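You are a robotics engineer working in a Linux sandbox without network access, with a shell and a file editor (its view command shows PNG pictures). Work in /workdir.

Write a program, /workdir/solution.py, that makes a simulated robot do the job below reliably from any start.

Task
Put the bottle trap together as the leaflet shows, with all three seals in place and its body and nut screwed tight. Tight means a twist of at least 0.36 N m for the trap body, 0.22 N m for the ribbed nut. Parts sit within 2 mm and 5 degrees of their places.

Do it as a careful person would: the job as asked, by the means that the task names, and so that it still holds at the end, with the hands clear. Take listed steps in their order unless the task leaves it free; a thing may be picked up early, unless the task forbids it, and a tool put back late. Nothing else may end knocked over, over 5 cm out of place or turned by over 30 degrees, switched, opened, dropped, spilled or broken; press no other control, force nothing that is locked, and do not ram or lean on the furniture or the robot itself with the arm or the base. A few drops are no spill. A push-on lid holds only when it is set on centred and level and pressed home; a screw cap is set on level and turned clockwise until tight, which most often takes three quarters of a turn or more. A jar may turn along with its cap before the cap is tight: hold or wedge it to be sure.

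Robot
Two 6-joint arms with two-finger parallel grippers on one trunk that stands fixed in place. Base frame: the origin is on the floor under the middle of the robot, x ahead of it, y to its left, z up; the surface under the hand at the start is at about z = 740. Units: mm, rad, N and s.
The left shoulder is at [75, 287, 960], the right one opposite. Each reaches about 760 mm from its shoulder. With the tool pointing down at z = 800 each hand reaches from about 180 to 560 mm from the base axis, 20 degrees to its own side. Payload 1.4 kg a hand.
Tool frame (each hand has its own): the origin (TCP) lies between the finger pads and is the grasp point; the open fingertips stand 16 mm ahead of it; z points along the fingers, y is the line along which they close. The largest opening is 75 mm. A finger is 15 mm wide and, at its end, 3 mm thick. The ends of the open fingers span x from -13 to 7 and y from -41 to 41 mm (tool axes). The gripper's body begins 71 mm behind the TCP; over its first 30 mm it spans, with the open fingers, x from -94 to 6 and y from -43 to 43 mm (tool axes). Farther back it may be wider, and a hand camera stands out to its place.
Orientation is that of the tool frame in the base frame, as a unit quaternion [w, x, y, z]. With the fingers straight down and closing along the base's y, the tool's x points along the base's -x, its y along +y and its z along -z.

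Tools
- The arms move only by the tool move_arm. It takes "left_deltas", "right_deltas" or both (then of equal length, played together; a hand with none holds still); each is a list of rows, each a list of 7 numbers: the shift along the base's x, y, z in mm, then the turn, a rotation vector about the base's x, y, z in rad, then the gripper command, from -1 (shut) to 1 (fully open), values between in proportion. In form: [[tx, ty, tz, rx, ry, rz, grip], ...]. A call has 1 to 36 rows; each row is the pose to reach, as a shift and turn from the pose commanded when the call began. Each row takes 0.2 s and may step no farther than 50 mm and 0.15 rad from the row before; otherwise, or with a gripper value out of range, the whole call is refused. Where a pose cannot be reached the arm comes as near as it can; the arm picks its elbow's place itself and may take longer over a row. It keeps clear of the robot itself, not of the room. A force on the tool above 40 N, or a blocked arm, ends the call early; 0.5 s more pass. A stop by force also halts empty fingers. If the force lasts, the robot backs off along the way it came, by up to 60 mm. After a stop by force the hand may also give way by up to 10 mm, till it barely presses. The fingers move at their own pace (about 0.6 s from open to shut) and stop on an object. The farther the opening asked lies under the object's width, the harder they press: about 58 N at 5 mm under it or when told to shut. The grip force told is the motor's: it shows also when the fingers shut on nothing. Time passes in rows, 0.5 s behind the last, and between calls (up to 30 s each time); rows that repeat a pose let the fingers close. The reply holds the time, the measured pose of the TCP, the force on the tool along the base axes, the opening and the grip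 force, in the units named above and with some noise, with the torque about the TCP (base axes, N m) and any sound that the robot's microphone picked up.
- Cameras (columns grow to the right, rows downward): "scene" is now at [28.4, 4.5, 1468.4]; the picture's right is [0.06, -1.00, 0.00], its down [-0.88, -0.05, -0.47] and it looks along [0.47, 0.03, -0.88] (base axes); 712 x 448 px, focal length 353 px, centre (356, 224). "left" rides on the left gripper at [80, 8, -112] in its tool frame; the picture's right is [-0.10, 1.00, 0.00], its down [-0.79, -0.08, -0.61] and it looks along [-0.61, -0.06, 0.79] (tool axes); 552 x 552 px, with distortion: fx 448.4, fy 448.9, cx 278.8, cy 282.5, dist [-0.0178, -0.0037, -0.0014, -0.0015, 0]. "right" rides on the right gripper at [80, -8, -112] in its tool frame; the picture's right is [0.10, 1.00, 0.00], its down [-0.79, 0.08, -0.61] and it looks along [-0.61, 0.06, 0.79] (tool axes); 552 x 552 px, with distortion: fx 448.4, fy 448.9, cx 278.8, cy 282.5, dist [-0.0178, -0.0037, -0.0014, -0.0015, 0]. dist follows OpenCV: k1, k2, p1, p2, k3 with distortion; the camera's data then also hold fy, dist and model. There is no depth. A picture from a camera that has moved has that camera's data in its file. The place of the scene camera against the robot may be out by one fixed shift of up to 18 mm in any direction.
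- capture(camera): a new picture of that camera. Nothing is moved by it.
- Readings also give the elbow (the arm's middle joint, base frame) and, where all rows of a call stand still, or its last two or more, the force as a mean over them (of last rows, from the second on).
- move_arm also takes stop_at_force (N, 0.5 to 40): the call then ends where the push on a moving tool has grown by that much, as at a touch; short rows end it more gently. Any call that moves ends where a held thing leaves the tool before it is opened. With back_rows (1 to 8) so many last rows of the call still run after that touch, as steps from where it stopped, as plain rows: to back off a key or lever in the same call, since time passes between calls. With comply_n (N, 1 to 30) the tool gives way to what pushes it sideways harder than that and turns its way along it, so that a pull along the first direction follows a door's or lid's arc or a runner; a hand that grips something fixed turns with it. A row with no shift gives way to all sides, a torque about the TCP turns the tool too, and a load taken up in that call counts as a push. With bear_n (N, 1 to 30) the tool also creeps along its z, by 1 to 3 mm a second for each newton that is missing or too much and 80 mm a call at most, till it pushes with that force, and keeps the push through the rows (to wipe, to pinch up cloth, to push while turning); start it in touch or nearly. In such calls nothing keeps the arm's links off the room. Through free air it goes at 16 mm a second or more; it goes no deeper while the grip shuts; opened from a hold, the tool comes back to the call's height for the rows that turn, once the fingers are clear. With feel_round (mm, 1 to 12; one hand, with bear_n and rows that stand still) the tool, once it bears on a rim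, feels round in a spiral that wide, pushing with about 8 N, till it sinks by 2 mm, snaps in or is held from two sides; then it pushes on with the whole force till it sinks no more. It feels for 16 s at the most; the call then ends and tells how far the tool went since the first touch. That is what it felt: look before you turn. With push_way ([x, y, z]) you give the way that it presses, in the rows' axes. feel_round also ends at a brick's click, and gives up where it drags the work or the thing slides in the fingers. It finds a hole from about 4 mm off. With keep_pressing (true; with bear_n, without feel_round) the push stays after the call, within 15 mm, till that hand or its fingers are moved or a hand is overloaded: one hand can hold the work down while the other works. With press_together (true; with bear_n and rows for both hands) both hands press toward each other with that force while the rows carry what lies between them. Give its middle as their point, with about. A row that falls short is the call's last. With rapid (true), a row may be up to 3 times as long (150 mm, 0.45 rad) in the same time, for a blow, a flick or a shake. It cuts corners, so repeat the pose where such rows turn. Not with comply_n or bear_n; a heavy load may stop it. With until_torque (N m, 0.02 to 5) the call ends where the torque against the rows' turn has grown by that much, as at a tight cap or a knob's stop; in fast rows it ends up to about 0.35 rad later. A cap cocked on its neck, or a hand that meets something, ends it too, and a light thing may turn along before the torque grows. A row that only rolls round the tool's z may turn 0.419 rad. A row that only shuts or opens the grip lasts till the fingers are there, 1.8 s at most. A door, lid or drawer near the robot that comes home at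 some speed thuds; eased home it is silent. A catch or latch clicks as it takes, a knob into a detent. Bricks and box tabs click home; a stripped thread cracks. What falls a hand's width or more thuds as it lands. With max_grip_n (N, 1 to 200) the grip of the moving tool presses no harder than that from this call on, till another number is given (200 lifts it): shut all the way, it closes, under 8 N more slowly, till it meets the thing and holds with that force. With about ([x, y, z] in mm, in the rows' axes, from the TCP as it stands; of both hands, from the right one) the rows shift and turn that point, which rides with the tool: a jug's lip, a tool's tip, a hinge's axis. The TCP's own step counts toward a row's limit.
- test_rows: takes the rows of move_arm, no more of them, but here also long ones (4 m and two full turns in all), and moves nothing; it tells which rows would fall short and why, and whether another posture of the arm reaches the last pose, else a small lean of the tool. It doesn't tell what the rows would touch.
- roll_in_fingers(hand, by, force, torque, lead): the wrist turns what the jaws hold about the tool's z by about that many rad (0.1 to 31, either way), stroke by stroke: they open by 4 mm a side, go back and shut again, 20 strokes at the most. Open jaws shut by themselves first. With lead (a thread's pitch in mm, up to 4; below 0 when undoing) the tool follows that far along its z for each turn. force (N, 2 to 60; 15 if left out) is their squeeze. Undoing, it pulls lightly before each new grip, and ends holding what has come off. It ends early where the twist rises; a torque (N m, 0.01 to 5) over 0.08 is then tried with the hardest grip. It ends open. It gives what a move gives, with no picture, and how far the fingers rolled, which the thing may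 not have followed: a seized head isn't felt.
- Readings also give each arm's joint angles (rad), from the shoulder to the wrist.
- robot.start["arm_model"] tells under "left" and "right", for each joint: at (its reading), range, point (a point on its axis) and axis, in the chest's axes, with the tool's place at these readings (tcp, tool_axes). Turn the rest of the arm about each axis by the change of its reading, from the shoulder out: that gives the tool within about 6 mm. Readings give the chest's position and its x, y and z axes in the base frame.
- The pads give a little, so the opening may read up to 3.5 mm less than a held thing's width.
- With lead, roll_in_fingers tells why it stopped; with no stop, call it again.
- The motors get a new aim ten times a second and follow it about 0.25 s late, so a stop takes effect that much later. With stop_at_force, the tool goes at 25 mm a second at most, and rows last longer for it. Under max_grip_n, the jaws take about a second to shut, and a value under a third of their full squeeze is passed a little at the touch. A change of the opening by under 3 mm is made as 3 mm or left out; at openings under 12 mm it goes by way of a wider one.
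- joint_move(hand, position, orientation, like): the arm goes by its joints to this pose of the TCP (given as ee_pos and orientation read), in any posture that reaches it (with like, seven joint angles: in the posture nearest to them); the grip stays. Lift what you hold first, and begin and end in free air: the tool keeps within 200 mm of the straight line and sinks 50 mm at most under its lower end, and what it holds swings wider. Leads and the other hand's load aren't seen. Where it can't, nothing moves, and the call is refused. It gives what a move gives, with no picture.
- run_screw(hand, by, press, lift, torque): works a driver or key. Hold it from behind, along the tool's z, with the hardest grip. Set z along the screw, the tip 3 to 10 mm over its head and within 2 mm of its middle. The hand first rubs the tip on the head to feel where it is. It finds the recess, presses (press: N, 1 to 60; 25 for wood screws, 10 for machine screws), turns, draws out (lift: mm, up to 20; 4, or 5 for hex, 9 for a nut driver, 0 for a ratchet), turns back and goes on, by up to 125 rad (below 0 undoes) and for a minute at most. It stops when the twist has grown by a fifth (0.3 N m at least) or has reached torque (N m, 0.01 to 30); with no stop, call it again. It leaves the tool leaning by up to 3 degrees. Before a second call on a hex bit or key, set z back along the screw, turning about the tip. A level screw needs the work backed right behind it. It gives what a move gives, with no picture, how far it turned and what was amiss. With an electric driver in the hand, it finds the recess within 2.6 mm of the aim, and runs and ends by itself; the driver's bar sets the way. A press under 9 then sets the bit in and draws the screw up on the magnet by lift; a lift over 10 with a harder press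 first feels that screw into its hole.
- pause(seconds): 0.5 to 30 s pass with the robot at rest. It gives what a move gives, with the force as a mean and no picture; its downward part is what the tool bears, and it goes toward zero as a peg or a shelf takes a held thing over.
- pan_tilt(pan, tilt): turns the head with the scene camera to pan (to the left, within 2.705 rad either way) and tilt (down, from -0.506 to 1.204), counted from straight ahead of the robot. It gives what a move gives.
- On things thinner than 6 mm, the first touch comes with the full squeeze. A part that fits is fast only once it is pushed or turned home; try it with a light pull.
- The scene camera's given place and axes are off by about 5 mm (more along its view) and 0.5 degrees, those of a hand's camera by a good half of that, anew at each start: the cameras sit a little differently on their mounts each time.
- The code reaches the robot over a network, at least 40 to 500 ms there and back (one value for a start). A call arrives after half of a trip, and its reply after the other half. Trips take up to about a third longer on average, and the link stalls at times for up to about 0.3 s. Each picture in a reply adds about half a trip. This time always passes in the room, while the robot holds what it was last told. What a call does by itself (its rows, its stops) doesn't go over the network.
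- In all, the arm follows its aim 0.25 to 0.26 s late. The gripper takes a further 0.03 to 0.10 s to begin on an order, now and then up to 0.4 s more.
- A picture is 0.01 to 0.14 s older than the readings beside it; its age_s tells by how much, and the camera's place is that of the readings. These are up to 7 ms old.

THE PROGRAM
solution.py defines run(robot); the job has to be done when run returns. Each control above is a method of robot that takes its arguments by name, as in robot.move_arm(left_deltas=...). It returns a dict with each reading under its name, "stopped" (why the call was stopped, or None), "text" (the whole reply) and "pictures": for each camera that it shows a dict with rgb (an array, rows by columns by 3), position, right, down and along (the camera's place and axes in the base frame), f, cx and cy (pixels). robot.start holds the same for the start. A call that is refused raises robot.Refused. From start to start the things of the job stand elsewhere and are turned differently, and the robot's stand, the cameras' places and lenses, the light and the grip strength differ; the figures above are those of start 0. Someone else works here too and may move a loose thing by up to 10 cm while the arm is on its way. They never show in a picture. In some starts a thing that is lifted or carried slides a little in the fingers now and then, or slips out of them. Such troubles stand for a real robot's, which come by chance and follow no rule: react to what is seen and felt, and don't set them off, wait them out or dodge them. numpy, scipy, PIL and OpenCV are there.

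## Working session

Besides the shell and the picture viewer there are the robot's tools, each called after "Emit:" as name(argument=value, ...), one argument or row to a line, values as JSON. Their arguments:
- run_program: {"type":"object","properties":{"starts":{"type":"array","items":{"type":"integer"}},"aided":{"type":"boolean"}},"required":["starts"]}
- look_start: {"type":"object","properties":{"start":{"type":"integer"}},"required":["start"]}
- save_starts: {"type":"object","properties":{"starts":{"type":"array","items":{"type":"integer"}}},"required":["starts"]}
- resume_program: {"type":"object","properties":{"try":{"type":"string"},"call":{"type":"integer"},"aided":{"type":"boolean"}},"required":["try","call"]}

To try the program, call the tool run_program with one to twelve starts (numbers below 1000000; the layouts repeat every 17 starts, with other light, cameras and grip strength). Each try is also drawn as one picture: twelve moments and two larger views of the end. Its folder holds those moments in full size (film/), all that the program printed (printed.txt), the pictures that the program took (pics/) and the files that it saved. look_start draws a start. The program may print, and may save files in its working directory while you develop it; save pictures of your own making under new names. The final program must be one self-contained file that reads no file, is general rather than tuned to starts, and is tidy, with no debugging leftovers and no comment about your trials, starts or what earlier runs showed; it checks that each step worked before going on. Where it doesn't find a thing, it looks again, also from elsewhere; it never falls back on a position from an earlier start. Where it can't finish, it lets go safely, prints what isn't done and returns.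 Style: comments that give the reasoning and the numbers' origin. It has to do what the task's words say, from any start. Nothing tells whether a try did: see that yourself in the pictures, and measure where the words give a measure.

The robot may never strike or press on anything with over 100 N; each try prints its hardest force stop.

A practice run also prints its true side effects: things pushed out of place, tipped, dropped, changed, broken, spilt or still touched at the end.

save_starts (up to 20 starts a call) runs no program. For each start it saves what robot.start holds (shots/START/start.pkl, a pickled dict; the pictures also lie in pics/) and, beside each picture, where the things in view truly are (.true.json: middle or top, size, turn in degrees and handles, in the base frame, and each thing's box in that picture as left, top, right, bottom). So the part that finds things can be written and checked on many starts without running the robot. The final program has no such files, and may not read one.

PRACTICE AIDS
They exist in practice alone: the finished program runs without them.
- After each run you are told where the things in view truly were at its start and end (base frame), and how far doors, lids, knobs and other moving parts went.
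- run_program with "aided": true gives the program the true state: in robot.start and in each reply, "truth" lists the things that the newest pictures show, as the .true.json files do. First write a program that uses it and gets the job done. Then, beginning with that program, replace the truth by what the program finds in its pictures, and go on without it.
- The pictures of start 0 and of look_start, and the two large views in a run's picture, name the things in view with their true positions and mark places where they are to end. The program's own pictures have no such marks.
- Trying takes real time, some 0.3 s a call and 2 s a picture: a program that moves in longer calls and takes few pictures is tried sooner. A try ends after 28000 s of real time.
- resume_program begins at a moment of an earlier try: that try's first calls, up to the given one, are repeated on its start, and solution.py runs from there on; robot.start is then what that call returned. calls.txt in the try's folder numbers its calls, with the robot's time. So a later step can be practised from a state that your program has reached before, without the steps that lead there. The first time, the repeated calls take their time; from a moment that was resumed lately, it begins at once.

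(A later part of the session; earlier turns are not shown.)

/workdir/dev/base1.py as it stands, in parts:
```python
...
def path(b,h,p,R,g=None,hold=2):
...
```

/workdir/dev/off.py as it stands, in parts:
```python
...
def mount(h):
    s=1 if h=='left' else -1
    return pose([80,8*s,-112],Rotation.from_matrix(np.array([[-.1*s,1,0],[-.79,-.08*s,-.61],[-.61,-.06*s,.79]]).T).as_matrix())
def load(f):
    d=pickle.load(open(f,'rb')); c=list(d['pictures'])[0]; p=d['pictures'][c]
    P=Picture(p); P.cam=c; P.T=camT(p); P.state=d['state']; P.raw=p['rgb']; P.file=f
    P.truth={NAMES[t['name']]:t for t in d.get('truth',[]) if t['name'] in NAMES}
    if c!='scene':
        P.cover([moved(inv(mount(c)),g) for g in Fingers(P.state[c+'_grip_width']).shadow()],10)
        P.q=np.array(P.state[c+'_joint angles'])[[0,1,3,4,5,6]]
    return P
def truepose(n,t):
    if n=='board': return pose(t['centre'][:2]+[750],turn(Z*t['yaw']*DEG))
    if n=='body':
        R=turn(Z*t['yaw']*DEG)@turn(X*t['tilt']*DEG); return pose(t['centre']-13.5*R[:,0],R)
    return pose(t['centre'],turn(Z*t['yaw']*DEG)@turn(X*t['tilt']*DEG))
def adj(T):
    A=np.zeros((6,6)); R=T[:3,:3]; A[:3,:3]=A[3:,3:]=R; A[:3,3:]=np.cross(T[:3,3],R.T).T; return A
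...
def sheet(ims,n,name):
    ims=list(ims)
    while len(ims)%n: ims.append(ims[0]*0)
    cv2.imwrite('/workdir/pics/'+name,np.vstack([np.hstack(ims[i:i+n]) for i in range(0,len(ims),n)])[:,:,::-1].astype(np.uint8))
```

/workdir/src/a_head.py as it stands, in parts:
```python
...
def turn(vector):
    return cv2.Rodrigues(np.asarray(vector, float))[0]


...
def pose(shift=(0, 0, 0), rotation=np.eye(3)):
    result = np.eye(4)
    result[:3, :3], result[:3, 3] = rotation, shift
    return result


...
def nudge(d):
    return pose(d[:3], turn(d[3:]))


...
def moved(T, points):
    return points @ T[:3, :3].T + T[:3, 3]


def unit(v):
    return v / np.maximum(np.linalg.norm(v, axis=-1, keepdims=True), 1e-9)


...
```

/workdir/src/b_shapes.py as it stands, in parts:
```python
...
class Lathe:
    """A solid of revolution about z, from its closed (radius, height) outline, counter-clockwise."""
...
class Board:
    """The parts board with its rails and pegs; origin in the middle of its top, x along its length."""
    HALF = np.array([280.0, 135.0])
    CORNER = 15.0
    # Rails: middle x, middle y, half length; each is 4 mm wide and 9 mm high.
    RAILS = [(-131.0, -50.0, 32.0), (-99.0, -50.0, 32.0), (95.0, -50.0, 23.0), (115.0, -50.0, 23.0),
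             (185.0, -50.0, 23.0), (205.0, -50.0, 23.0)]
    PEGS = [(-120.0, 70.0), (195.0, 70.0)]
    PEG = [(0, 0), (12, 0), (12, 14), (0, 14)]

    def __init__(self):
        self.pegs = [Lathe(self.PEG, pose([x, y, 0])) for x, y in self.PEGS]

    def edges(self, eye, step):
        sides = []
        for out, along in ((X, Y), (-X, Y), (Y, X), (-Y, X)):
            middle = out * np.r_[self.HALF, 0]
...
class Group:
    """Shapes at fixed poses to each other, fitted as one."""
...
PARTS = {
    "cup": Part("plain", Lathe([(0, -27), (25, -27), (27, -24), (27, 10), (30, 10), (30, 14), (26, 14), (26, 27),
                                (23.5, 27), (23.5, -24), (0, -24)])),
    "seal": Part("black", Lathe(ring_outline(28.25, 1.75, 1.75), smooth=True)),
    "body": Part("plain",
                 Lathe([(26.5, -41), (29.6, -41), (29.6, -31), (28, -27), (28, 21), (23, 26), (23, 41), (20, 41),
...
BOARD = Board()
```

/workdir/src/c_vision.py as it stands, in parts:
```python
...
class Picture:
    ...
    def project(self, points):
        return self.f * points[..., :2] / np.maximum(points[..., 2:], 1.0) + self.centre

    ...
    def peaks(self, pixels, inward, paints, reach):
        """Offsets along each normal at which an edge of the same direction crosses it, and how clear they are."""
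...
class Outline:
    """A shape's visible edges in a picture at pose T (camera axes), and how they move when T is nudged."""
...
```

View /workdir/pics/a.png

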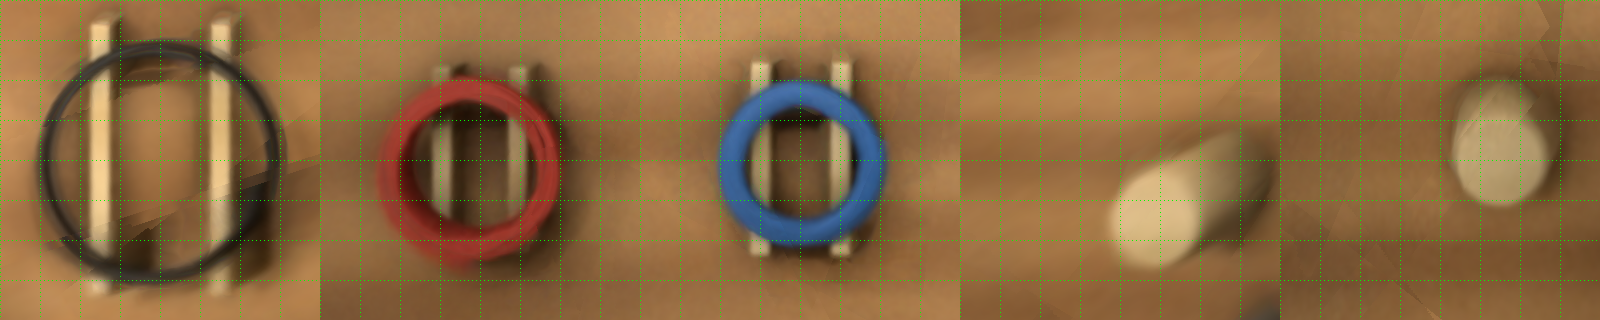

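```bash
cd /workdir; python3 - <<'EOF'
s=open('/workdir/src/b_shapes.py').read()
s=s.replace('''[(-131.0, -50.0, 32.0), (-99.0, -50.0, 32.0), (95.0, -50.0, 23.0), (115.0, -50.0, 23.0),
             (185.0, -50.0, 23.0), (205.0, -50.0, 23.0)]''','''[(-130.0, -50.0, 34.0), (-100.0, -50.0, 34.0), (95.5, -50.0, 23.5), (114.5, -50.0, 23.5),
             (185.0, -50.0, 24.0), (205.0, -50.0, 24.0)]''').replace('[(-120.0, 70.0), (195.0, 70.0)]','[(-110.5, 65.0), (205.0, 50.0)]').replace('(12, 0), (12, 14)','(11.5, 0), (11.5, 14)')
open('/workdir/src/b_shapes.py','w').write(s)
EOF
cat > src/d_arm.py <<'EOF'
# ---------------------------------------------------------------------------------------------------------------
# The arms' kinematics.

DOWN = np.diag([-1.0, 1.0, -1.0])  # fingers straight down, closing along the base's y
JOINTS = [0, 1, 3, 4, 5, 6]        # the readings list seven joints; the third does not exist


class Kinematics:
    def __init__(self, model, chest):
        self.at, self.range = np.array(model["at"])[JOINTS], np.array(model["range"])[JOINTS]
        self.points = moved(chest, np.array(model["point"])[JOINTS])
        self.axes = unit(np.array(model["axis"])[JOINTS] @ chest[:3, :3].T)
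        self.tool = chest @ pose(model["tcp"], Rotation.from_matrix(np.array(model["tool_axes"]).T).as_matrix())
        self.cross = np.array([np.cross(axis, np.eye(3)).T for axis in self.axes])

    def forward(self, q):
        """Tool poses, joint points and joint axes for joint angles (..., 6)."""
        change = (np.asarray(q) - self.at)[..., None, None]
        turns = np.eye(3) + np.sin(change) * self.cross + (1 - np.cos(change)) * (self.cross @ self.cross)
        links = np.zeros(turns.shape[:-2] + (4, 4))
        links[..., :3, :3], links[..., 3, 3] = turns, 1
        links[..., :3, 3] = self.points - (turns @ self.points[..., None])[..., 0]
        for k in range(1, 6):
            links[..., k, :, :] = links[..., k - 1, :, :] @ links[..., k, :, :]
        points = (links[..., :3, :3] @ self.points[..., None])[..., 0] + links[..., :3, 3]
        return links[..., 5, :, :] @ self.tool, points, (links[..., :3, :3] @ self.axes[..., None])[..., 0]


EOF
cat >> dev/off.py <<'EOF'
exec(open('/workdir/src/d_arm.py').read())
_s=pickle.load(open('/workdir/shots/0/start.pkl','rb'))
KIN={h:Kinematics(_s['arm_model'][h],pose([0,0,960])) for h in ('left','right')}
EOF
cat > dev/t3.py <<'EOF'
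exec(open('/workdir/dev/off.py').read())
from scipy.optimize import least_squares
KIT=Group([(BOARD,np.eye(4)),(PARTS['seal'],pose([-115,-50,10.75])),(PARTS['cone'],pose([105,-50,13])),(PARTS['washer'],pose([195,-50,11]))])
res=pickle.load(open('dev/kitfits.pkl','rb'))
data={}
for f,(T,q,n,W) in res.items():
    P=load(f); T0=inv(P.T)@W; A=adj(inv(T0)); C=A@np.diag(np.r_[[8]*3,[3*DEG]*3]**2)@A.T
    F=Fit(P,KIT,T,T0,C)
    data.setdefault((f.split('/')[1],P.cam),[]).append((P.q,P.T,F.pose,F.info,W,F.count,f,F.surprise))
out={}
for (run,h),D in data.items():
    def cam(x,q,Tr):
        K=KIN[h]; return Tr@inv(mount(h))@inv(K.forward(q)[0])@K.forward(q+x[:6]*DEG)[0]@mount(h)@nudge(x[6:12]*[1,1,1,DEG,DEG,DEG])
    def r(x):
        o=[x[:6]/3,x[6:9]/3,x[9:12]/.5,x[12:15]/.4]
        for q,Tr,T,H,W,n,f,su in D:
            if n<150 or su>10.5: continue
            d=gap(T,inv(cam(x,q,Tr))@W@nudge([x[12],x[13],0,0,0,x[14]*DEG]))
            e,V=np.linalg.eigh(H); o.append(np.sqrt(np.maximum(e,0))*(V.T@d)/10)
        return np.concatenate(o)
    s=least_squares(r,np.zeros(15),loss='soft_l1'); x=s.x
    print(run,h,x,s.cost)
    for q,Tr,T,H,W,n,f,su in D:
        W2=W@nudge([x[12],x[13],0,0,0,x[14]*DEG]); out[f]=cam(x,q,Tr)
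        if n>280:
            d=gap(cam(x,q,Tr)@inv(mount(h)),W2@inv(T)@inv(mount(h))); d0=gap(Tr@inv(mount(h)),W2@inv(T)@inv(mount(h)))
            print('  ',q,'raw',d0[:3],d0[3:]/DEG,'res',d[:3],d[3:]/DEG,n)
pickle.dump(out,open('dev/caminit.pkl','wb'))
EOF
python3 dev/t3.py
```

```text
004_start1 left [-1.1   0.24  0.61  1.04  1.9  -0.59 -1.96  2.79 -2.24  0.23  0.02  0.18 -9.47 -0.79  1.69] 77.12937170377621
   [ 1.02  0.34  1.56  1.17  1.84 -0.43] raw [12.31  0.34  1.01] [-2.13  2.91  0.02] res [ 0.41 -4.62  0.58] [-1.08 -0.06 -0.2 ] 572
   [ 0.38  0.26  1.5   1.45  1.49 -0.29] raw [11.32  3.56 -0.93] [-2.03  1.41 -0.3 ] res [ 2.2  -3.51  0.7 ] [-0.68 -1.08  0.17] 464
   [ 0.81  0.47  1.29  1.15  1.42 -0.36] raw [14.83  4.89 -0.79] [-2.53  2.21 -0.45] res [ 3.11 -3.48  1.28] [-1.01 -0.39  0.14] 407
   [0.5  0.13 1.73 1.05 1.28 1.38] raw [-5.33 10.98  2.09] [-1.4  -3.1  -0.37] res [6.42 4.31 1.98] [ 0.68 -1.53  0.45] 330
   [ 0.62 -0.02  2.21  0.43  1.43 -0.78] raw [13.83 -3.43 -3.82] [-1.54  3.07  0.12] res [-1.52 -3.39 -0.27] [-0.92 -0.11  0.57] 463
   [ 1.01  0.83  0.98  1.43  1.94 -0.41] raw [11.99  3.21  3.73] [-1.82  2.57 -0.14] res [ 0.55 -2.78  1.81] [-0.92 -0.34 -0.57] 296
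   [ 0.74  0.53  1.23  1.29  1.75 -0.68] raw [14.18 -0.6   1.05] [-0.82  2.86 -0.03] res [ 0.44 -3.58  0.9 ] [-0.44 -0.22 -0.05] 315
   [0.67 0.55 1.4  1.17 1.38 1.56] raw [-11.73   9.82   1.73] [-0.55 -2.64 -0.17] res [2.37 5.17 0.9 ] [ 1.31 -0.96  0.5 ] 316
   [ 0.51  0.04  1.91  0.98  1.65 -0.54] raw [12.56 -1.56 -3.12] [-1.92  2.84 -0.21] res [-0.07 -4.78 -1.91] [-0.99 -0.17 -0.05] 316
   [ 0.71 -0.13  2.14  0.7   1.49 -0.72] raw [14.25 -1.92 -3.39] [-1.57  3.16 -0.13] res [ 0.03 -2.73 -0.68] [-0.87  0.02  0.26] 620
   [ 0.27  0.57  1.19  1.43  1.2  -1.28] raw [13.49 -7.23 -2.27] [-0.02  2.22 -0.72] res [-1.22 -3.46  1.61] [-0.7  -0.15  0.24] 603
   [ 0.55  0.46  1.49  1.25  1.15 -0.59] raw [13.21  2.87 -1.81] [-1.91  1.91 -0.77] res [ 1.26 -2.35  2.29] [-1.   -0.42  0.25] 537
004_start1 right [  0.45   0.34   0.83   1.44   1.32  -4.89   1.17  -2.29  -4.02  -0.68  -0.43  -0.77   1.68 -14.17   0.46] 118.12038559647885
   [ 0.6   0.3   1.62  0.86  1.37 -0.38] raw [13.96  0.88 -1.5 ] [ 1.32  2.45 -5.15] res [-0.58  1.92 -2.18] [0.62 0.38 0.04] 338
   [ 0.62  0.19  1.65  1.06  1.66 -0.87] raw [ 7.52  4.02 -2.39] [-0.58  2.48 -5.58] res [-2.29  0.76 -2.77] [-0.06  0.74  0.37] 310
   [ 0.78  0.78  0.71  1.48  1.54 -0.47] raw [11.12  2.92  1.36] [ 0.98  2.68 -5.55] res [-0.19  3.46  0.21] [0.44 0.59 0.11] 325
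   [0.72 0.56 1.24 1.44 1.54 1.26] raw [  8.22 -16.6    5.02] [ 2.69 -2.33 -5.45] res [ 4.03 -2.77  2.03] [-0.89 -1.19  0.24] 484
   [0.58 0.69 1.07 1.4  1.33 0.25] raw [14.48 -6.32  3.25] [ 2.97  0.74 -5.16] res [2.89 2.22 1.45] [ 0.45 -0.77 -0.03] 313
   [0.07 0.18 1.79 1.13 1.15 0.86] raw [ 10.71 -18.36   1.76] [ 2.56 -0.44 -5.03] res [ 4.32 -4.21 -0.15] [-0.91 -0.51 -0.37] 390
   [ 0.11  0.26  1.75  1.35  1.06 -0.51] raw [13.2  -1.73  2.33] [ 1.14  1.75 -4.85] res [0.39 1.3  1.93] [ 0.55 -0.33 -0.45] 609
   [0.38 0.55 1.44 1.28 1.02 0.22] raw [ 12.17 -10.94   3.18] [ 2.5   0.7  -4.57] res [ 1.29 -1.18  1.54] [ 0.01 -0.71 -0.25] 497
   [ 0.19  0.55  1.38  1.33  1.01 -0.45] raw [12.38 -1.25  2.12] [ 1.12  2.02 -4.81] res [-0.54  2.05  0.81] [ 0.37 -0.01 -0.52] 423
   [ 0.5   0.09  1.89  0.9   1.24 -0.16] raw [15.4  -3.44 -0.18] [ 1.82  1.96 -4.94] res [ 0.73  1.33 -0.56] [ 0.47 -0.04 -0.07] 392
   [-0.22  0.41  1.72  1.18  1.03  0.18] raw [ 13.12 -11.56   1.73] [ 1.54  1.02 -5.09] res [ 1.66 -1.91  0.66] [-0.87 -0.51 -0.77] 309
   [-0.14  0.38  1.72  1.29  0.75 -0.39] raw [13.87 -5.26  0.82] [ 1.05  1.49 -4.41] res [1.18 0.19 0.28] [-0.05 -0.28 -0.73] 440
   [ 0.17  0.4   1.34  1.49  0.94 -0.12] raw [13.73 -6.71  2.27] [ 1.7   1.35 -4.67] res [2.41 0.52 1.24] [ 0.05 -0.46 -0.54] 399
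   [ 0.24 -0.05  2.18  0.72  1.08  0.95] raw [  9.02 -18.89   0.79] [ 2.6  -0.71 -4.61] res [ 2.46 -3.31 -0.45] [-0.81 -0.58 -0.16] 363
   [ 0.05  0.24  1.64  1.37  1.19 -0.12] raw [14.9  -5.98  1.66] [ 1.59  1.18 -5.15] res [2.7  0.47 1.15] [-0.03 -0.82 -0.41] 581
   [ 0.32  0.39  1.76  1.16  0.71 -0.16] raw [14.05 -7.79  3.17] [ 2.02  1.1  -4.18] res [ 1.61 -0.01  2.49] [ 0.36 -0.43 -0.57] 390
   [ 0.22  0.66  1.26  1.52  1.08 -0.63] raw [10.6   0.6   2.14] [ 0.9   2.29 -4.74] res [-1.26  2.42  0.97] [ 0.61  0.22 -0.3 ] 502
   [ 0.3   0.43  1.57  1.22  1.   -0.63] raw [11.69  0.87  1.8 ] [ 0.94  2.19 -4.6 ] res [-1.55  2.12  0.66] [ 0.69  0.23 -0.34] 432
   [ 0.71 -0.41  2.51  0.43  1.85  1.79] raw [ -1.88 -21.62  -1.77] [ 1.39 -2.34 -6.32] res [-0.72 -4.47 -2.53] [-1.47 -0.16  0.06] 375
   [ 0.21 -0.21  2.03  1.    1.19  0.7 ] raw [ 12.32 -16.47  -0.81] [ 2.59 -0.08 -4.76] res [ 3.61 -2.89 -1.79] [-0.6  -0.66 -0.02] 383
006_start12 left [ 0.82  0.82 -0.87  0.36  1.77 -2.06 -0.65  0.69 -2.68 -0.12  0.02  0.12 -0.12 -0.15  0.12] 13.477221804473078
   [ 0.52  0.45  1.71  1.07  1.87 -0.89] raw [-1.36  2.22 -4.13] [-1.54  1.5   2.34] res [-0.35 -1.91  0.25] [-0.35  0.16 -0.68] 305
   [ 0.61  0.67  1.37  1.21  1.61 -0.96] raw [-1.26  4.65 -2.13] [-0.5   1.62  2.78] res [-0.18  1.7   0.43] [ 0.4   0.06 -0.19] 372
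   [ 0.39  0.53  1.55  1.07  1.34 -0.87] raw [-0.83  1.27 -1.8 ] [-1.15  1.63  2.78] res [-0.68 -1.48 -0.7 ] [-0.33  0.1  -0.1 ] 572
   [0.49 0.21 1.98 0.76 1.66 1.46] raw [ 0.97 -0.65 -0.44] [-0.25 -1.76  2.65] res [0.25 0.14 0.21] [ 0.24 -0.07 -0.33] 332
   [0.71 0.18 2.06 0.73 1.94 1.77] raw [ 0.65 -1.41 -1.32] [ 0.22 -1.7   2.61] res [-0.78  0.12  0.75] [-0.02  0.02 -0.4 ] 372
   [ 0.48  0.49  1.67  0.4   1.42 -0.48] raw [ 0.2  -1.39  0.49] [-1.44  0.74  3.07] res [ 0.42 -1.69 -0.04] [-0.4  -0.11  0.28] 328
   [ 0.42  0.73  1.24  0.78  1.29 -0.53] raw [ 0.7  -0.79  0.53] [-1.39  0.94  2.89] res [ 0.41 -1.07 -0.8 ] [-0.34 -0.1   0.1 ] 360
006_start12 right [-1.55 -0.42  0.77  0.2  -2.16  1.99  1.21 -1.24  2.89 -0.17  0.04 -0.    0.14 -0.43 -0.4 ] 36.70799887845884
   [ 0.51  0.48  1.58  0.94  1.49 -0.68] raw [4.35 4.3  2.87] [-1.29 -0.69  3.59] res [-0.66  1.45  0.2 ] [0.55 0.35 0.05] 418
   [0.12 0.74 1.37 1.2  1.11 1.46] raw [-2.61  2.39 -1.69] [-0.38  1.43  3.52] res [1.65 0.53 2.16] [ 0.08 -0.8  -0.06] 331
   [ 0.6   0.45  1.62  0.9   1.63 -0.61] raw [4.9  4.79 4.41] [-1.4  -0.39  3.61] res [-0.48  2.    0.61] [0.58 0.32 0.14] 365
   [0.24 0.48 1.69 0.88 1.29 1.13] raw [-0.85 -1.89  0.44] [-0.87  0.83  3.42] res [ 2.5  -1.5   1.83] [-0.09 -0.86 -0.19] 365
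   [0.39 0.39 1.71 0.95 1.79 1.41] raw [-1.53 -3.33  3.78] [0.33 1.13 3.63] res [ 2.17 -1.37  0.11] [-0.21 -0.82  0.26] 283
   [ 0.12  0.78  1.18  1.3   1.3  -0.27] raw [2.78 1.08 1.48] [-1.95 -1.19  3.3 ] res [0.24 0.81 1.46] [ 0.35 -0.54 -0.31] 366
   [0.16 0.42 1.73 0.85 1.46 0.71] raw [ 0.33 -3.11  0.36] [-1.31  0.78  3.74] res [ 1.09 -1.27 -0.34] [-0.06 -0.6   0.18] 317
   [ 0.11  0.51  1.58  1.08  1.2  -1.7 ] raw [ 0.66  7.02 -0.23] [ 0.23 -1.96  3.45] res [-1.27 -0.07 -1.33] [-0.04  0.4  -0.16] 591
   [ 0.52  0.37  1.75  0.99  1.45 -0.35] raw [3.94 3.89 2.91] [-1.28 -0.53  3.77] res [0.31 1.51 0.59] [ 0.87 -0.01  0.19] 347
   [ 0.45  0.47  1.63  1.09  1.41 -0.1 ] raw [3.02 3.07 2.62] [-1.44 -0.39  3.55] res [0.34 2.03 1.15] [ 0.85 -0.33 -0.04] 384
   [0.21 0.61 1.55 1.24 1.25 1.2 ] raw [-0.57  0.9   0.73] [-1.38  1.11  3.43] res [2.04 0.18 2.51] [-0.51 -1.1  -0.15] 325
   [ 0.    0.29  1.82  1.    1.35 -0.65] raw [4.21 6.01 1.28] [-1.47 -1.53  3.48] res [ 0.99  1.91 -0.95] [ 0.37 -0.25 -0.12] 416
   [-0.14  0.05  2.17  0.72  1.16 -0.79] raw [ 3.96  5.73 -0.23] [-0.94 -1.92  3.65] res [ 1.76  0.53 -1.69] [ 0.32 -0.37  0.07] 566
```

```bash
cd /workdir; cat > dev/t4.py <<'EOF'
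exec(open('/workdir/dev/off.py').read())
import os
from scipy.optimize import least_squares
KIT=Group([(BOARD,np.eye(4)),(PARTS['seal'],pose([-115,-50,10.75])),(PARTS['cone'],pose([105,-50,13])),(PARTS['washer'],pose([195,-50,11]))])
if not os.path.exists('dev/kd.pkl'):
  res=pickle.load(open('dev/kitfits.pkl','rb'))
  data={}
  for f,(T,q,n,W) in res.items():
    P=load(f); T0=inv(P.T)@W; A=adj(inv(T0)); C=A@np.diag(np.r_[[12]*3,[3*DEG]*3]**2)@A.T
    F=Fit(P,KIT,T,T0,C)
    data.setdefault((f.split('/')[1],P.cam),[]).append((P.q,P.T,F.pose,F.info,W,F.count,f,F.surprise,F.pull))
  pickle.dump(data,open('dev/kd.pkl','wb'))
data=pickle.load(open('dev/kd.pkl','rb'))
out={}
S=np.array([1,1,1,DEG,DEG,DEG])
for mode in ('base','base+grav'):
 for (run,h),D in data.items():
    K=KIN[h]
    def grav(q):
        T,Pj,Aj=K.forward(q); m=[(Pj[2],1.5),(Pj[3],1.0),(Pj[5]+T[:3,2]*30,1.0)]
        tau=np.zeros(6)
        for j in range(6):
            for k,(c,w) in enumerate(m):
                if j<=(1,2,5)[k]: tau[j]+=np.cross(c-Pj[j],-Z*w*9.81)@Aj[j]/1000
        return tau
    G={d[6]:grav(d[0]) for d in D}
    def cam(x,q,Tr,f):
        dq=x[:6]*DEG+(G[f]*x[18:24]*DEG if 'grav' in mode else 0)
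        Bp=pose(K.points[1])
        return Bp@nudge(x[12:18]*S)@inv(Bp)@Tr@inv(mount(h))@inv(K.forward(q)[0])@K.forward(q+dq)[0]@mount(h)@nudge(x[6:12]*S)
    def r(x):
        o=[x[:6]/3,x[6:9]/3,x[9:12]/.5,x[12:15]/10,x[15:18]/2,x[18:24]/1]
        for q,Tr,T,H,W,n,f,su,pull in D:
            if n<150 or su>10.5: continue
            d=gap(T,inv(cam(x,q,Tr,f))@W)
            e,V=np.linalg.eigh(H); o.append(np.sqrt(np.maximum(e,0))*(V.T@d)/10)
        return np.concatenate(o)
    s=least_squares(r,np.zeros(24),loss='soft_l1'); x=s.x
    print(mode,run,h,'cost %.1f'%s.cost,'\n  off',x[:6],'mount',x[6:12],'\n  base',x[12:18],'grav',x[18:])
    E=[]
    for q,Tr,T,H,W,n,f,su,pull in D:
        out[f]=cam(x,q,Tr,f)
        if n>280: E.append(gap(out[f]@inv(mount(h)),W@inv(T)@inv(mount(h)))/S)
    print('  rms',np.sqrt(np.mean(np.square(E),0)))
pickle.dump(out,open('dev/caminit.pkl','wb'))
EOF
python3 dev/t4.py
```

```text
base 004_start1 left cost 26.8 
  off [ 0.26  1.52  0.38  1.03  1.91 -0.57] mount [-1.04  2.88 -3.21  0.02 -0.05  0.06] 
  base [ 6.27 -1.89 -4.47 -0.22 -1.9  -0.42] grav [0. 0. 0. 0. 0. 0.]
  rms [1.43 1.   1.26 0.29 0.33 0.19]
base 004_start1 right cost 37.8 
  off [ 0.05  1.24  0.62  1.48  1.3  -4.95] mount [-0.17  0.72 -4.01 -0.34 -0.35 -0.37] 
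  base [ 6.65  6.06 -5.25  0.01 -1.82  0.03] grav [0. 0. 0. 0. 0. 0.]
  rms [1.07 1.16 0.64 0.32 0.18 0.2 ]
base 006_start12 left cost 5.9 
  off [ 0.59  1.17  0.23 -0.25  1.42 -2.  ] mount [-1.06  1.66 -3.47 -0.04 -0.01  0.13] 
  base [ 2.75 -1.49 -0.09  0.09 -1.1  -0.25] grav [0. 0. 0. 0. 0. 0.]
  rms [0.64 0.88 0.46 0.26 0.23 0.26]
base 006_start12 right cost 24.8 
  off [-0.9   0.14  0.61  0.37 -2.15  2.01] mount [ 0.87 -0.69  1.97 -0.26  0.07  0.05] 
  base [ 0.95 -1.05 -3.44 -0.21 -0.91 -0.24] grav [0. 0. 0. 0. 0. 0.]
  rms [0.81 0.83 1.06 0.21 0.24 0.17]
base+grav 004_start1 left cost 18.1 
  off [ 0.22 -0.63  0.5   0.76  1.83 -0.7 ] mount [-0.66  0.72  0.47  0.07 -0.1   0.  ] 
  base [ 8.06 -3.7  -1.76 -0.08 -1.6  -0.33] grav [-0.    0.09  0.19  0.49  1.3  -0.  ]
  rms [1.2  0.84 0.94 0.21 0.29 0.17]
base+grav 004_start1 right cost 25.4 
  off [-0.    0.29  0.77  1.78  1.39 -5.07] mount [-1.19 -0.95 -1.42 -0.28 -0.24 -0.18] 
  base [ 7.05  6.57 -4.06  0.15 -1.65 -0.  ] grav [-0.    0.06 -0.04  0.74  0.74 -0.  ]
  rms [0.78 0.83 0.53 0.2  0.15 0.15]
base+grav 006_start12 left cost 3.5 
  off [ 0.42  0.09 -0.12 -0.2   1.33 -2.15] mount [-0.66  0.66 -1.58  0.04 -0.05  0.07] 
  base [ 1.61 -2.3  -0.28  0.23 -0.77 -0.19] grav [-0.    0.04  0.09  0.29  0.03  0.  ]
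  rms [0.34 0.95 0.38 0.3  0.17 0.16]
base+grav 006_start12 right cost 18.7 
  off [-0.64  0.15  0.33  0.23 -2.02  2.09] mount [ 0.53 -1.04  2.42 -0.24  0.08  0.08] 
  base [ 0.24 -1.39 -2.47 -0.15 -0.88 -0.41] grav [ 0.    0.    0.05  0.52 -0.35  0.  ]
  rms [0.66 0.73 0.92 0.23 0.21 0.15]
```

```bash
cd /workdir; cat > dev/batch.py <<'EOF'
exec(open('/workdir/dev/off.py').read())
import os
S=np.array([1,1,1,DEG,DEG,DEG])
def setup():
    cam=pickle.load(open('dev/caminit.pkl','rb'))
    pics={f:load(f) for f in cam}
    things={}
    for f,P in pics.items():
        for n,t in P.truth.items(): things[(f.split('/')[1],n)]=truepose(n,t)
    return cam,pics,things
def shape(n): return BOARD if n=='board' else PARTS[n]
def blockers(run,n,C,things): return [(PARTS[m],inv(C)@T) for (r,m),T in things.items() if r==run and m!=n and m!='board']
def dshape(n,o):
    """columns: name -> d(normal displacement)"""
    cols={}; Pt=o.rows[:,0]; rate=o.rate[:,:3]
    def add(k,idx,v):
        cols.setdefault(k,np.zeros(len(Pt)))[idx]+=v
    if n=='board':
        w=o.paints=='wood'; out=o.rows[:,2]
        add(('board','hx'),w,(rate[w]*out[w])[:,0]); add(('board','hy'),w,(rate[w]*out[w])[:,1])
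        add(('board','ztop'),w&(Pt[:,2]>-1),rate[w&(Pt[:,2]>-1),2]); add(('board','zbot'),w&(Pt[:,2]<-1),rate[w&(Pt[:,2]<-1),2])
        for k,(x,y) in enumerate(BOARD.PEGS):
            m=~w&(np.hypot(Pt[:,0]-x,Pt[:,1]-y)<15)
            add(('peg',k,'x'),m,rate[m,0]); add(('peg',k,'y'),m,rate[m,1]); add(('peg','r'),m,np.sum(rate[m,:2]*unit(Pt[m,:2]-[x,y]),1)); add(('peg','z'),m,rate[m,2])
        for k,(x,y,hl) in enumerate(BOARD.RAILS):
            m=~w&(abs(Pt[:,0]-x)<4)&(Pt[:,1]<0)
            add(('rail',k,'x'),m,rate[m,0]); add(('rail',k//2,'l'),m,rate[m,1]*out[m,1]); add(('rail','w'),m,rate[m,0]*out[m,0]); add(('rail','z'),m,rate[m,2]); add(('rail','y'),m,rate[m,1])
        return cols
    for li,L in enumerate(PARTS[n].lathes):
        Q=moved(inv(L.frame),Pt); rz=np.c_[np.hypot(Q[:,0],Q[:,1]),Q[:,2]]; rl=rate@L.frame[:3,:3]
        dr=np.sum(rl[:,:2]*unit(Q[:,:2]),1); dz=rl[:,2]; done=np.zeros(len(Pt),bool)
        for k in range(len(L.start)):
            u=((rz-L.start[k])@L.run[k])/(L.run[k]@L.run[k]); m=(np.linalg.norm(L.start[k]+np.clip(u,0,1)[:,None]*L.run[k]-rz,axis=1)<1e-3)&~done
            done|=m
            for kk,w in ((k,1-u),((k+1)%len(L.start),u)):
                if L.smooth:
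                    c=L.start.mean(0); e=(L.start[kk]-c)/(L.start.max(0)-c)
                    add((n,'R'),m,(w*dr)[m]); add((n,'a'),m,(w*dr)[m]*e[0]); add((n,'b'),m,(w*dz)[m]*e[1])
                else:
                    add((n,li,kk,'r'),m,(w*dr)[m]); add((n,li,kk,'z'),m,(w*dz)[m])
    return cols
def solve(cam,pics,things,reach,free_shape=True,tol=1.0):
    idx={}
    def I(k,n):
        if k not in idx: idx[k]=np.arange(n)+sum(len(v) for v in idx.values())
        return idx[k]
    blocks=[];stat={}
    for f,P in pics.items():
        run=f.split('/')[1]
        for (r,n),T in things.items():
            if r!=run: continue
            rel=inv(cam[f])@T
            if n!='board' and (rel[2,3]<50 or np.abs(rel[:2,3]/rel[2,3]).max()>.8): continue
            o=Outline(P,shape(n),rel,blockers(run,n,cam[f],things))
            if len(o.pixels)<10: continue
            s,w=P.peaks(o.pixels,o.inward,o.paints,reach)
            b=w*np.exp(-.5*(s/tol)**2); tot=b.sum(1); tgt=(b*s).sum(1)/(tot+1e-9); wt=tot/(tot+.15)/.64
            cols=dshape(n,o) if free_shape else {}
            J=np.c_[o.rate,-o.rate@adj(inv(rel)),np.array(list(cols.values())).reshape(-1,len(tgt)).T]
            ii=np.concatenate([I((r,n),6),I(f,6)]+[I(k,1) for k in cols])
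            blocks.append((ii,(J.T*wt)@J,(J.T*wt)@tgt)); stat.setdefault(n,[]).append(b.max(1).mean())
    N=sum(len(v) for v in idx.values()); H=np.zeros((N,N)); g=np.zeros(N)
    for ii,h,b in blocks: H[np.ix_(ii,ii)]+=h; g[ii]+=b
    for k,ii in idx.items():
        if k in pics: H[ii,ii]+=1/(S*[3,3,3,1,1,1])**2
        elif k in things:
            if k[1]=='board': sg=S*[.01,.01,.01,.001,.001,.001]; H[ii,ii]+=1/sg**2
            elif k[1]=='body': H[ii,ii]+=1/(S*5)**2
            else:
                sg=S*[5,5,.02,.01,.01,1]; H[ii,ii]+=1/sg**2
                g[ii[2]]+=(750+(9 if k[1] in('seal','cone','washer') else 0)+PARTS[k[1]].half-things[k][2,3])/sg[2]**2
        else: H[ii,ii]+=1/.5**2
    Cv=np.linalg.inv(H); d=Cv@g
    for k,ii in idx.items():
        if k in pics: cam[k]=cam[k]@nudge(d[ii])
        elif k in things: things[k]=things[k]@nudge(d[ii])
    print({n:round(float(np.mean(v)),2) for n,v in stat.items()})
    return {k:(d[ii[0]],Cv[ii[0],ii[0]]**.5) for k,ii in idx.items() if len(ii)==1},{k:H[np.ix_(ii,ii)] for k,ii in idx.items() if k in pics}
def closeups(cam,pics,things,sel,name,k=5,R=None):
    ims=[]
    for pat,n in sel:
        f=[f for f in pics if pat in f][0]; P=pics[f]; run=f.split('/')[1]
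        rel=inv(cam[f])@things[(run,n)]; o=Outline(P,shape(n),rel,blockers(run,n,cam[f],things))
        c=P.project(rel[:3,3]); r=int(PARTS[n].reach*P.f/rel[2,3]*1.05); k=520/(2*r)
        M=np.array([[k,0,260-k*c[0]],[0,k,260-k*c[1]]]); im=cv2.warpAffine(P.rgb,M,(520,520),flags=cv2.INTER_CUBIC)
        im=np.clip(im*230/np.percentile(im,99),0,255).astype(np.uint8)
        for u,v in o.pixels: cv2.circle(im,(int(round(k*(u-c[0])+260)),int(round(k*(v-c[1])+260))),1,(0,255,0),-1)
        ims.append(im)
    sheet(ims,3,name)
EOF
cat > dev/t5.py <<'EOF'
exec(open('/workdir/dev/batch.py').read())
cam,pics,things=setup()
# body: search the roll
for run,pat in (('004_start1','cap_006_left'),('006_start12','cap_003_left_trapbody')):
    f=[f for f in pics if pat in f and run in f][0]; P=pics[f]; t=P.truth['body']; best=None
    for yaw in range(0,360,20):
      for roll in range(-60,241,30):
        R=turn(Z*yaw*DEG)@turn(X*np.pi/2)@turn(Z*roll*DEG); T=inv(cam[f])@pose(t['centre']-13.5*R[:,0],R)
        F=Fit(P,PARTS['body'],T,T,np.diag((S*[5,5,5,15,15,15])**2),rounds=(14,6))
        if best is None or F.quality>best.quality: best=F
    things[(run,'body')]=cam[f]@best.pose; print(best.quality,t,things[(run,'body')])
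for reach,tol in ((6,3),(5,2),(4,1.5),(3,1)): solve(cam,pics,things,reach,False,tol)
pickle.dump((cam,things),open('dev/batch.pkl','wb'))
closeups(cam,pics,things,[('cap_003_left_trapb','body'),('cap_002_left_trapb','body'),('004_start1/cap_006','body'),('cap_009_left_trapc','cup'),('cap_014_left_dip','tube'),('cap_029_right_inl','pipe'),('cap_025_right_rib','nut'),('cap_017_right_con','cone'),('cap_021_right_fla','washer')],'a.png')
EOF
time python3 dev/t5.py
```

```text
0.5009300872732279 {'name': 'trap body', 'centre': [404.0, 124.0, 779.0], 'size': [87.0, 60.0, 82.0], 'yaw': -63.0, 'tilt': 93, 'foot_top_z': [746.0, 812.0]} [[  0.44  -0.13  -0.89 400.2 ]
 [ -0.89   0.06  -0.45 136.76]
 [  0.11   0.99  -0.09 776.67]
 [  0.     0.     0.     1.  ]]
0.5583975407995386 {'name': 'trap body', 'centre': [389.0, 241.0, 776.0], 'size': [87.0, 60.0, 82.0], 'yaw': -178.0, 'tilt': 93, 'foot_top_z': [739.0, 814.0]} [[ -1.    -0.04  -0.02 404.64]
 [ -0.02   0.06   1.   241.66]
 [ -0.04   1.    -0.06 778.93]
 [  0.     0.     0.     1.  ]]
{'cup': 0.82, 'seal': 0.85, 'tube': 0.76, 'cone': 0.88, 'pipe': 0.73, 'washer': 0.85, 'body': 0.74, 'board': 0.84, 'nut': 0.83}
{'cup': 0.77, 'seal': 0.85, 'tube': 0.76, 'cone': 0.89, 'pipe': 0.69, 'washer': 0.94, 'body': 0.69, 'board': 0.85, 'nut': 0.78}
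{'cup': 0.72, 'seal': 0.83, 'tube': 0.74, 'cone': 0.86, 'pipe': 0.65, 'washer': 0.92, 'body': 0.63, 'board': 0.82, 'nut': 0.71}
{'cup': 0.63, 'seal': 0.78, 'tube': 0.65, 'cone': 0.79, 'pipe': 0.57, 'washer': 0.86, 'body': 0.5, 'board': 0.77, 'nut': 0.57}
real	0m18.436s
user	0m17.496s
sys	0m1.837s
```

View /workdir/pics/a.png

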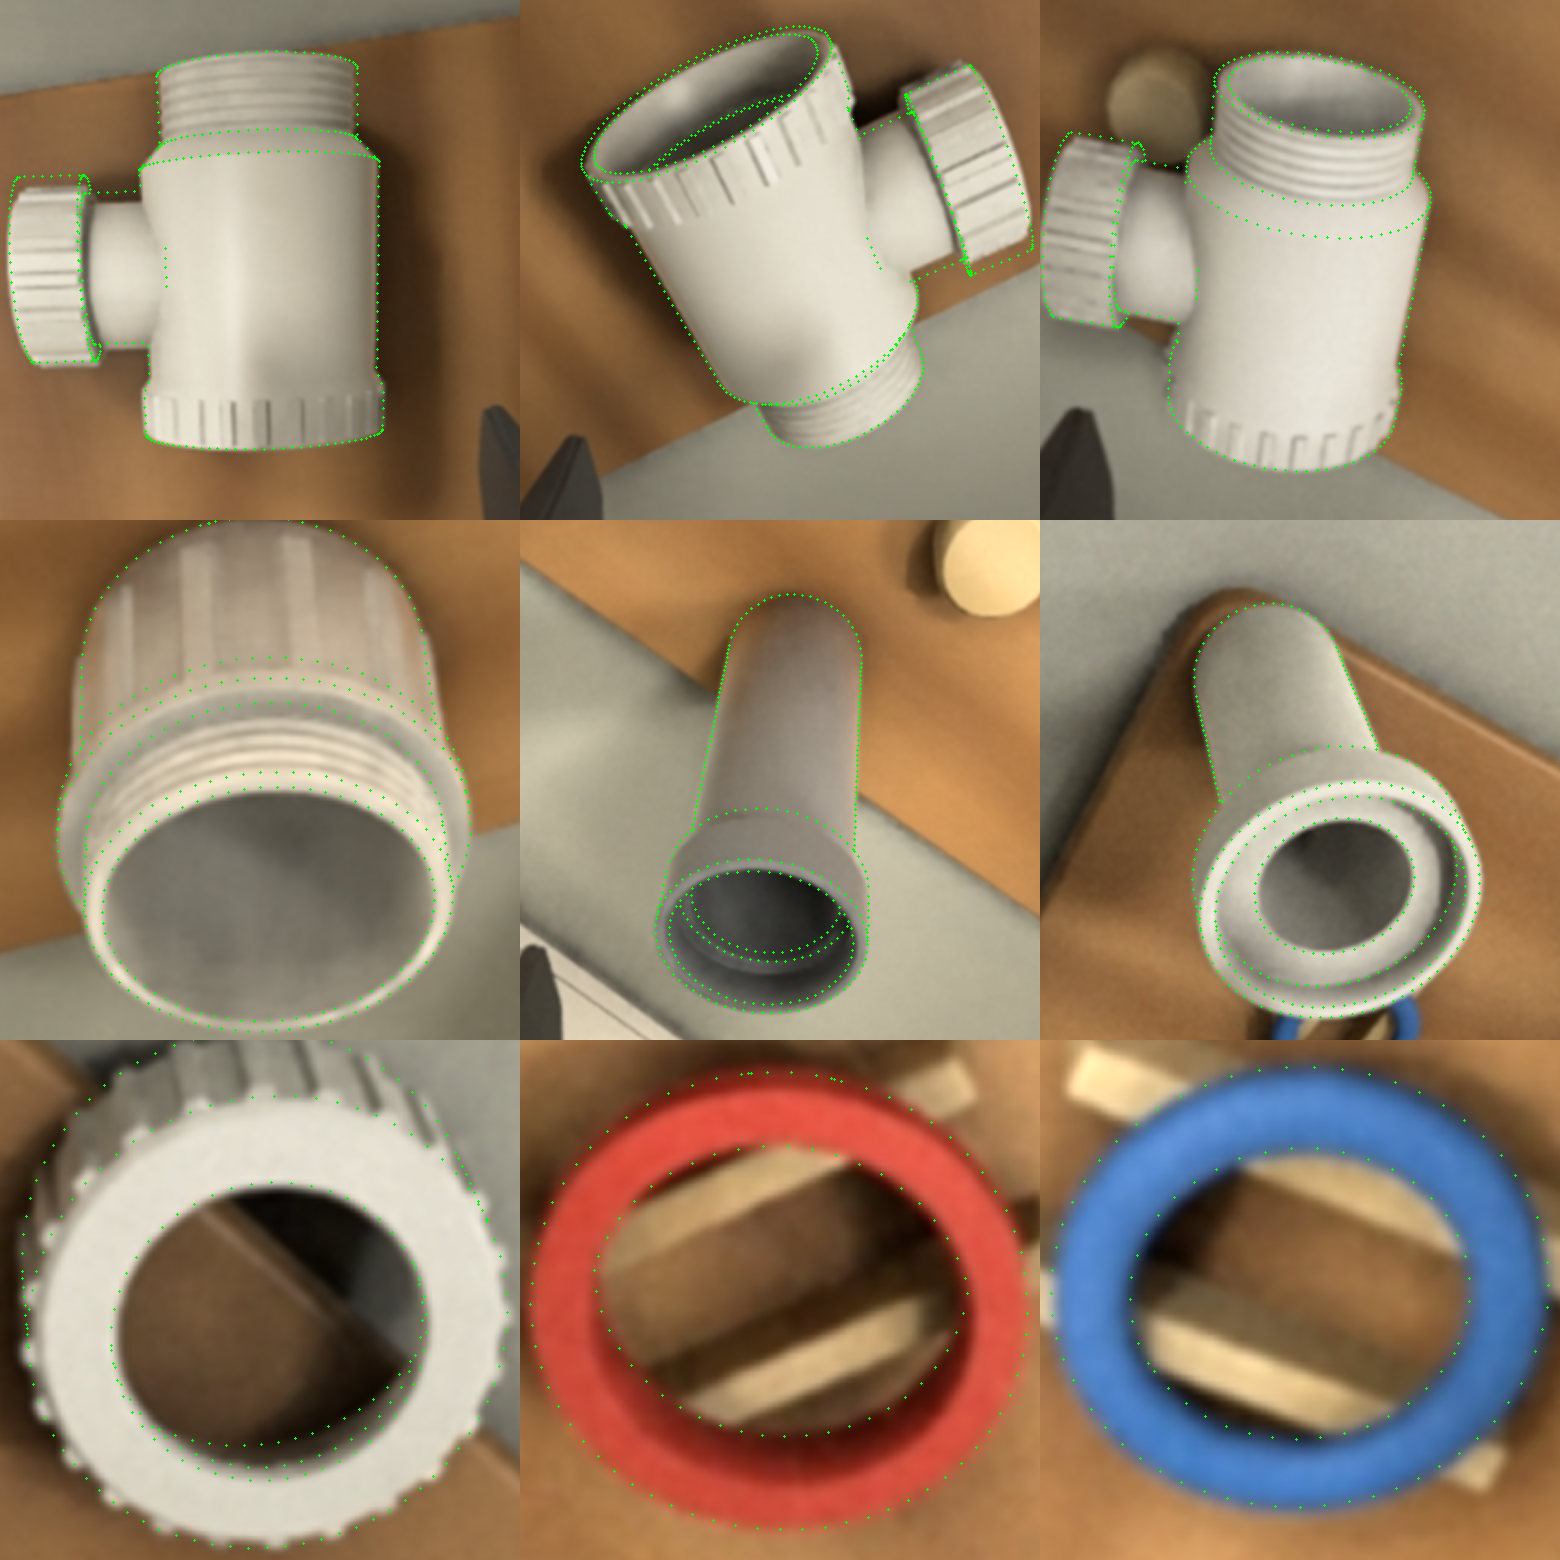

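```bash
cd /workdir; cat > dev/t6.py <<'EOF'
exec(open('/workdir/dev/batch.py').read())
cam,pics,things=setup(); cam,things=pickle.load(open('dev/batch.pkl','rb'))
OUT={n:[(L.start.copy(),L.frame,L.smooth) for L in p.lathes] for n,p in PARTS.items()}
OUT['body'][1]=(np.array([(16.5,22),(16.5,41),(20.5,41),(20.5,56),(15,56),(15,22)],float),pose([0,0,-2.5],turn(Y*np.pi/2)),False)
OUT['body'][0]=(np.array([(26.5,-41),(29.6,-41),(29.6,-31),(27.5,-27),(27.5,21),(22.6,26),(22.6,41),(20,41),(20,22),(25,20),(25.2,-27),(26.5,-27)],float),np.eye(4),False)
OUT['cup']=[(np.array([(0,-27),(25,-27),(27,-24),(27.5,12),(30,12),(30,15.5),(25.5,15.5),(26,27),(23.5,27),(23.5,-24),(0,-24)],float),np.eye(4),False)]
OUT['nut']=[(np.array([(23.5,-9.5),(26.5,-9.5),(26.5,8),(25.5,9.5),(17,9.5),(17,7.5),(23.5,7.5)],float),np.eye(4),False)]
def rebuild():
    for n in PARTS: PARTS[n].lathes=[Lathe(*a) for a in OUT[n]]
rebuild()
for it,(reach,tol) in enumerate(((4,1.5),(4,1.5),(3,1.2),(3,1),(3,1),(3,.8),(3,.8),(3,.8))):
    d,Hs=solve(cam,pics,things,reach,it>0,tol)
    for k,(v,s) in d.items():
        if k[0] in PARTS and len(k)==4:
            o=OUT[k[0]][k[1]][0]
            if o[k[2],0]>0 and not (k[3]=='z' and k[1]==0 and abs(abs(o[k[2],1])-PARTS[k[0]].half)<1e-6 and 0): o[k[2],'rz'.index(k[3])]+=v
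        elif k[0] in PARTS:
            o=OUT[k[0]][0][0]; c=o.mean(0); e=(o-c)/(o.max(0)-c)
            if k[1]=='R': o[:,0]+=v
            elif k[1]=='a': o[:,0]+=v*e[:,0]
            else: o[:,1]+=v*e[:,1]
        elif k[0]=='peg' and len(k)==3:
            p=list(BOARD.PEGS[k[1]]); p['xy'.index(k[2])]+=v; BOARD.PEGS[k[1]]=tuple(p); BOARD.__init__()
    rebuild()
for n in PARTS:
    for li,(o,F,sm) in enumerate(OUT[n]):
        if sm: print(n,o.mean(0),o.max(0)-o.mean(0))
        else: print(n,' '.join('(%.1f%s,%.1f%s)'%(r,'?'*int(d.get((n,li,i,'r'),(0,1))[1]>.15),z,'?'*int(d.get((n,li,i,'z'),(0,1))[1]>.15)) for i,(r,z) in enumerate(o)))
print({k:(round(v,2)) for k,(v,s) in d.items() if k[0] not in PARTS},BOARD.PEGS)
for (r,n),T in things.items():
    if n in('seal','cone','washer'): print(r,n,(inv(things[(r,'board')])@T)[:3,3])
pickle.dump((cam,things,Hs),open('dev/batch2.pkl','wb'))
closeups(cam,pics,things,[('cap_003_left_trapb','body'),('cap_002_left_trapb','body'),('004_start1/cap_006','body'),('cap_009_left_trapc','cup'),('cap_014_left_dip','tube'),('cap_025_right_rib','nut')],'a.png')
EOF
time python3 dev/t6.py
```

```text
{'cup': 0.8, 'seal': 0.85, 'tube': 0.76, 'cone': 0.87, 'pipe': 0.69, 'washer': 0.92, 'body': 0.67, 'board': 0.82, 'nut': 0.76}
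{'cup': 0.81, 'seal': 0.85, 'tube': 0.76, 'cone': 0.87, 'pipe': 0.69, 'washer': 0.93, 'body': 0.69, 'board': 0.82, 'nut': 0.77}
{'cup': 0.8, 'seal': 0.85, 'tube': 0.76, 'cone': 0.91, 'pipe': 0.69, 'washer': 0.94, 'body': 0.72, 'board': 0.75, 'nut': 0.73}
{'cup': 0.79, 'seal': 0.84, 'tube': 0.75, 'cone': 0.9, 'pipe': 0.69, 'washer': 0.93, 'body': 0.7, 'board': 0.67, 'nut': 0.67}
{'cup': 0.8, 'seal': 0.84, 'tube': 0.76, 'cone': 0.9, 'pipe': 0.71, 'washer': 0.93, 'body': 0.71, 'board': 0.66, 'nut': 0.67}
{'cup': 0.77, 'seal': 0.81, 'tube': 0.72, 'cone': 0.88, 'pipe': 0.69, 'washer': 0.91, 'body': 0.66, 'board': 0.57, 'nut': 0.6}
{'cup': 0.77, 'seal': 0.82, 'tube': 0.73, 'cone': 0.88, 'pipe': 0.7, 'washer': 0.91, 'body': 0.66, 'board': 0.56, 'nut': 0.6}
{'cup': 0.77, 'seal': 0.82, 'tube': 0.75, 'cone': 0.88, 'pipe': 0.71, 'washer': 0.91, 'body': 0.66, 'board': 0.56, 'nut': 0.61}
cup (0.0?,-27.0?) (25.0,-26.6?) (27.4,-22.8) (28.6,12.0?) (30.2,11.8) (29.7,15.6) (26.1,16.3) (26.4,26.3) (23.2,26.8) (24.1?,-23.7?) (0.0?,-24.0?)
seal [28.42 -0.  ] [1.63 1.67]
body (28.2,-40.7) (28.5,-40.8) (30.3,-33.1?) (27.6,-23.3?) (27.6,21.3) (22.4,27.2) (21.9,41.5) (21.6,41.5) (17.3?,24.8?) (24.5?,20.9?) (25.1,-27.5) (27.4,-26.6)
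body (17.2,21.9) (17.0,40.3) (20.4,39.5) (20.7,55.8) (14.4,55.8) (15.0?,22.5?)
tube (13.6?,-48.6?) (16.0,-47.4) (15.7,35.5?) (18.7,36.8) (18.9,48.0) (16.8,48.0) (16.7?,35.7?) (13.4,39.3)
cone (16.5,-4.0) (18.5?,-3.4?) (22.1,0.8) (22.0,3.5) (16.3,3.2)
nut (23.1,-9.1?) (26.6,-8.8) (26.2,5.7?) (25.7,8.7) (16.9,8.7) (17.5,6.3?) (23.5?,7.5?)
pipe (13.2,-42.5?) (15.9,-39.6) (15.8,30.5?) (24.0,31.7) (24.0,41.3) (21.3,40.9) (22.1,34.5) (13.2,35.4)
washer [17.1  0. ] [3.33 2.46]
{('board', 'hx'): np.float64(0.17), ('board', 'hy'): np.float64(0.22), ('board', 'ztop'): np.float64(-1.49), ('board', 'zbot'): np.float64(2.41), ('peg', 0, 'x'): np.float64(0.01), ('peg', 0, 'y'): np.float64(-0.01), ('peg', 'r'): np.float64(0.13), ('peg', 'z'): np.float64(-0.65), ('peg', 1, 'x'): np.float64(-0.02), ('peg', 1, 'y'): np.float64(-0.01), ('rail', 0, 'x'): np.float64(-0.24), ('rail', 0, 'l'): np.float64(-0.05), ('rail', 'w'): np.float64(0.42), ('rail', 'z'): np.float64(-0.2), ('rail', 'y'): np.float64(-0.2), ('rail', 1, 'x'): np.float64(-0.27), ('rail', 2, 'x'): np.float64(-0.26), ('rail', 1, 'l'): np.float64(-0.29), ('rail', 3, 'x'): np.float64(-0.35), ('rail', 4, 'x'): np.float64(-0.11), ('rail', 2, 'l'): np.float64(0.03), ('rail', 5, 'x'): np.float64(-0.23)} [(np.float64(-110.24493073758447), np.float64(64.15037309401772)), (np.float64(204.67539549437876), np.float64(49.64951042435112))]
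004_start1 seal [-115.1   -49.96   10.82]
004_start1 cone [104.87 -49.91  13.17]
004_start1 washer [194.87 -49.87  11.23]
006_start12 seal [-115.17  -50.21   10.93]
006_start12 cone [104.82 -50.1   13.24]
006_start12 washer [194.84 -50.08  11.31]
real	0m22.235s
user	0m23.141s
sys	0m1.739s
```

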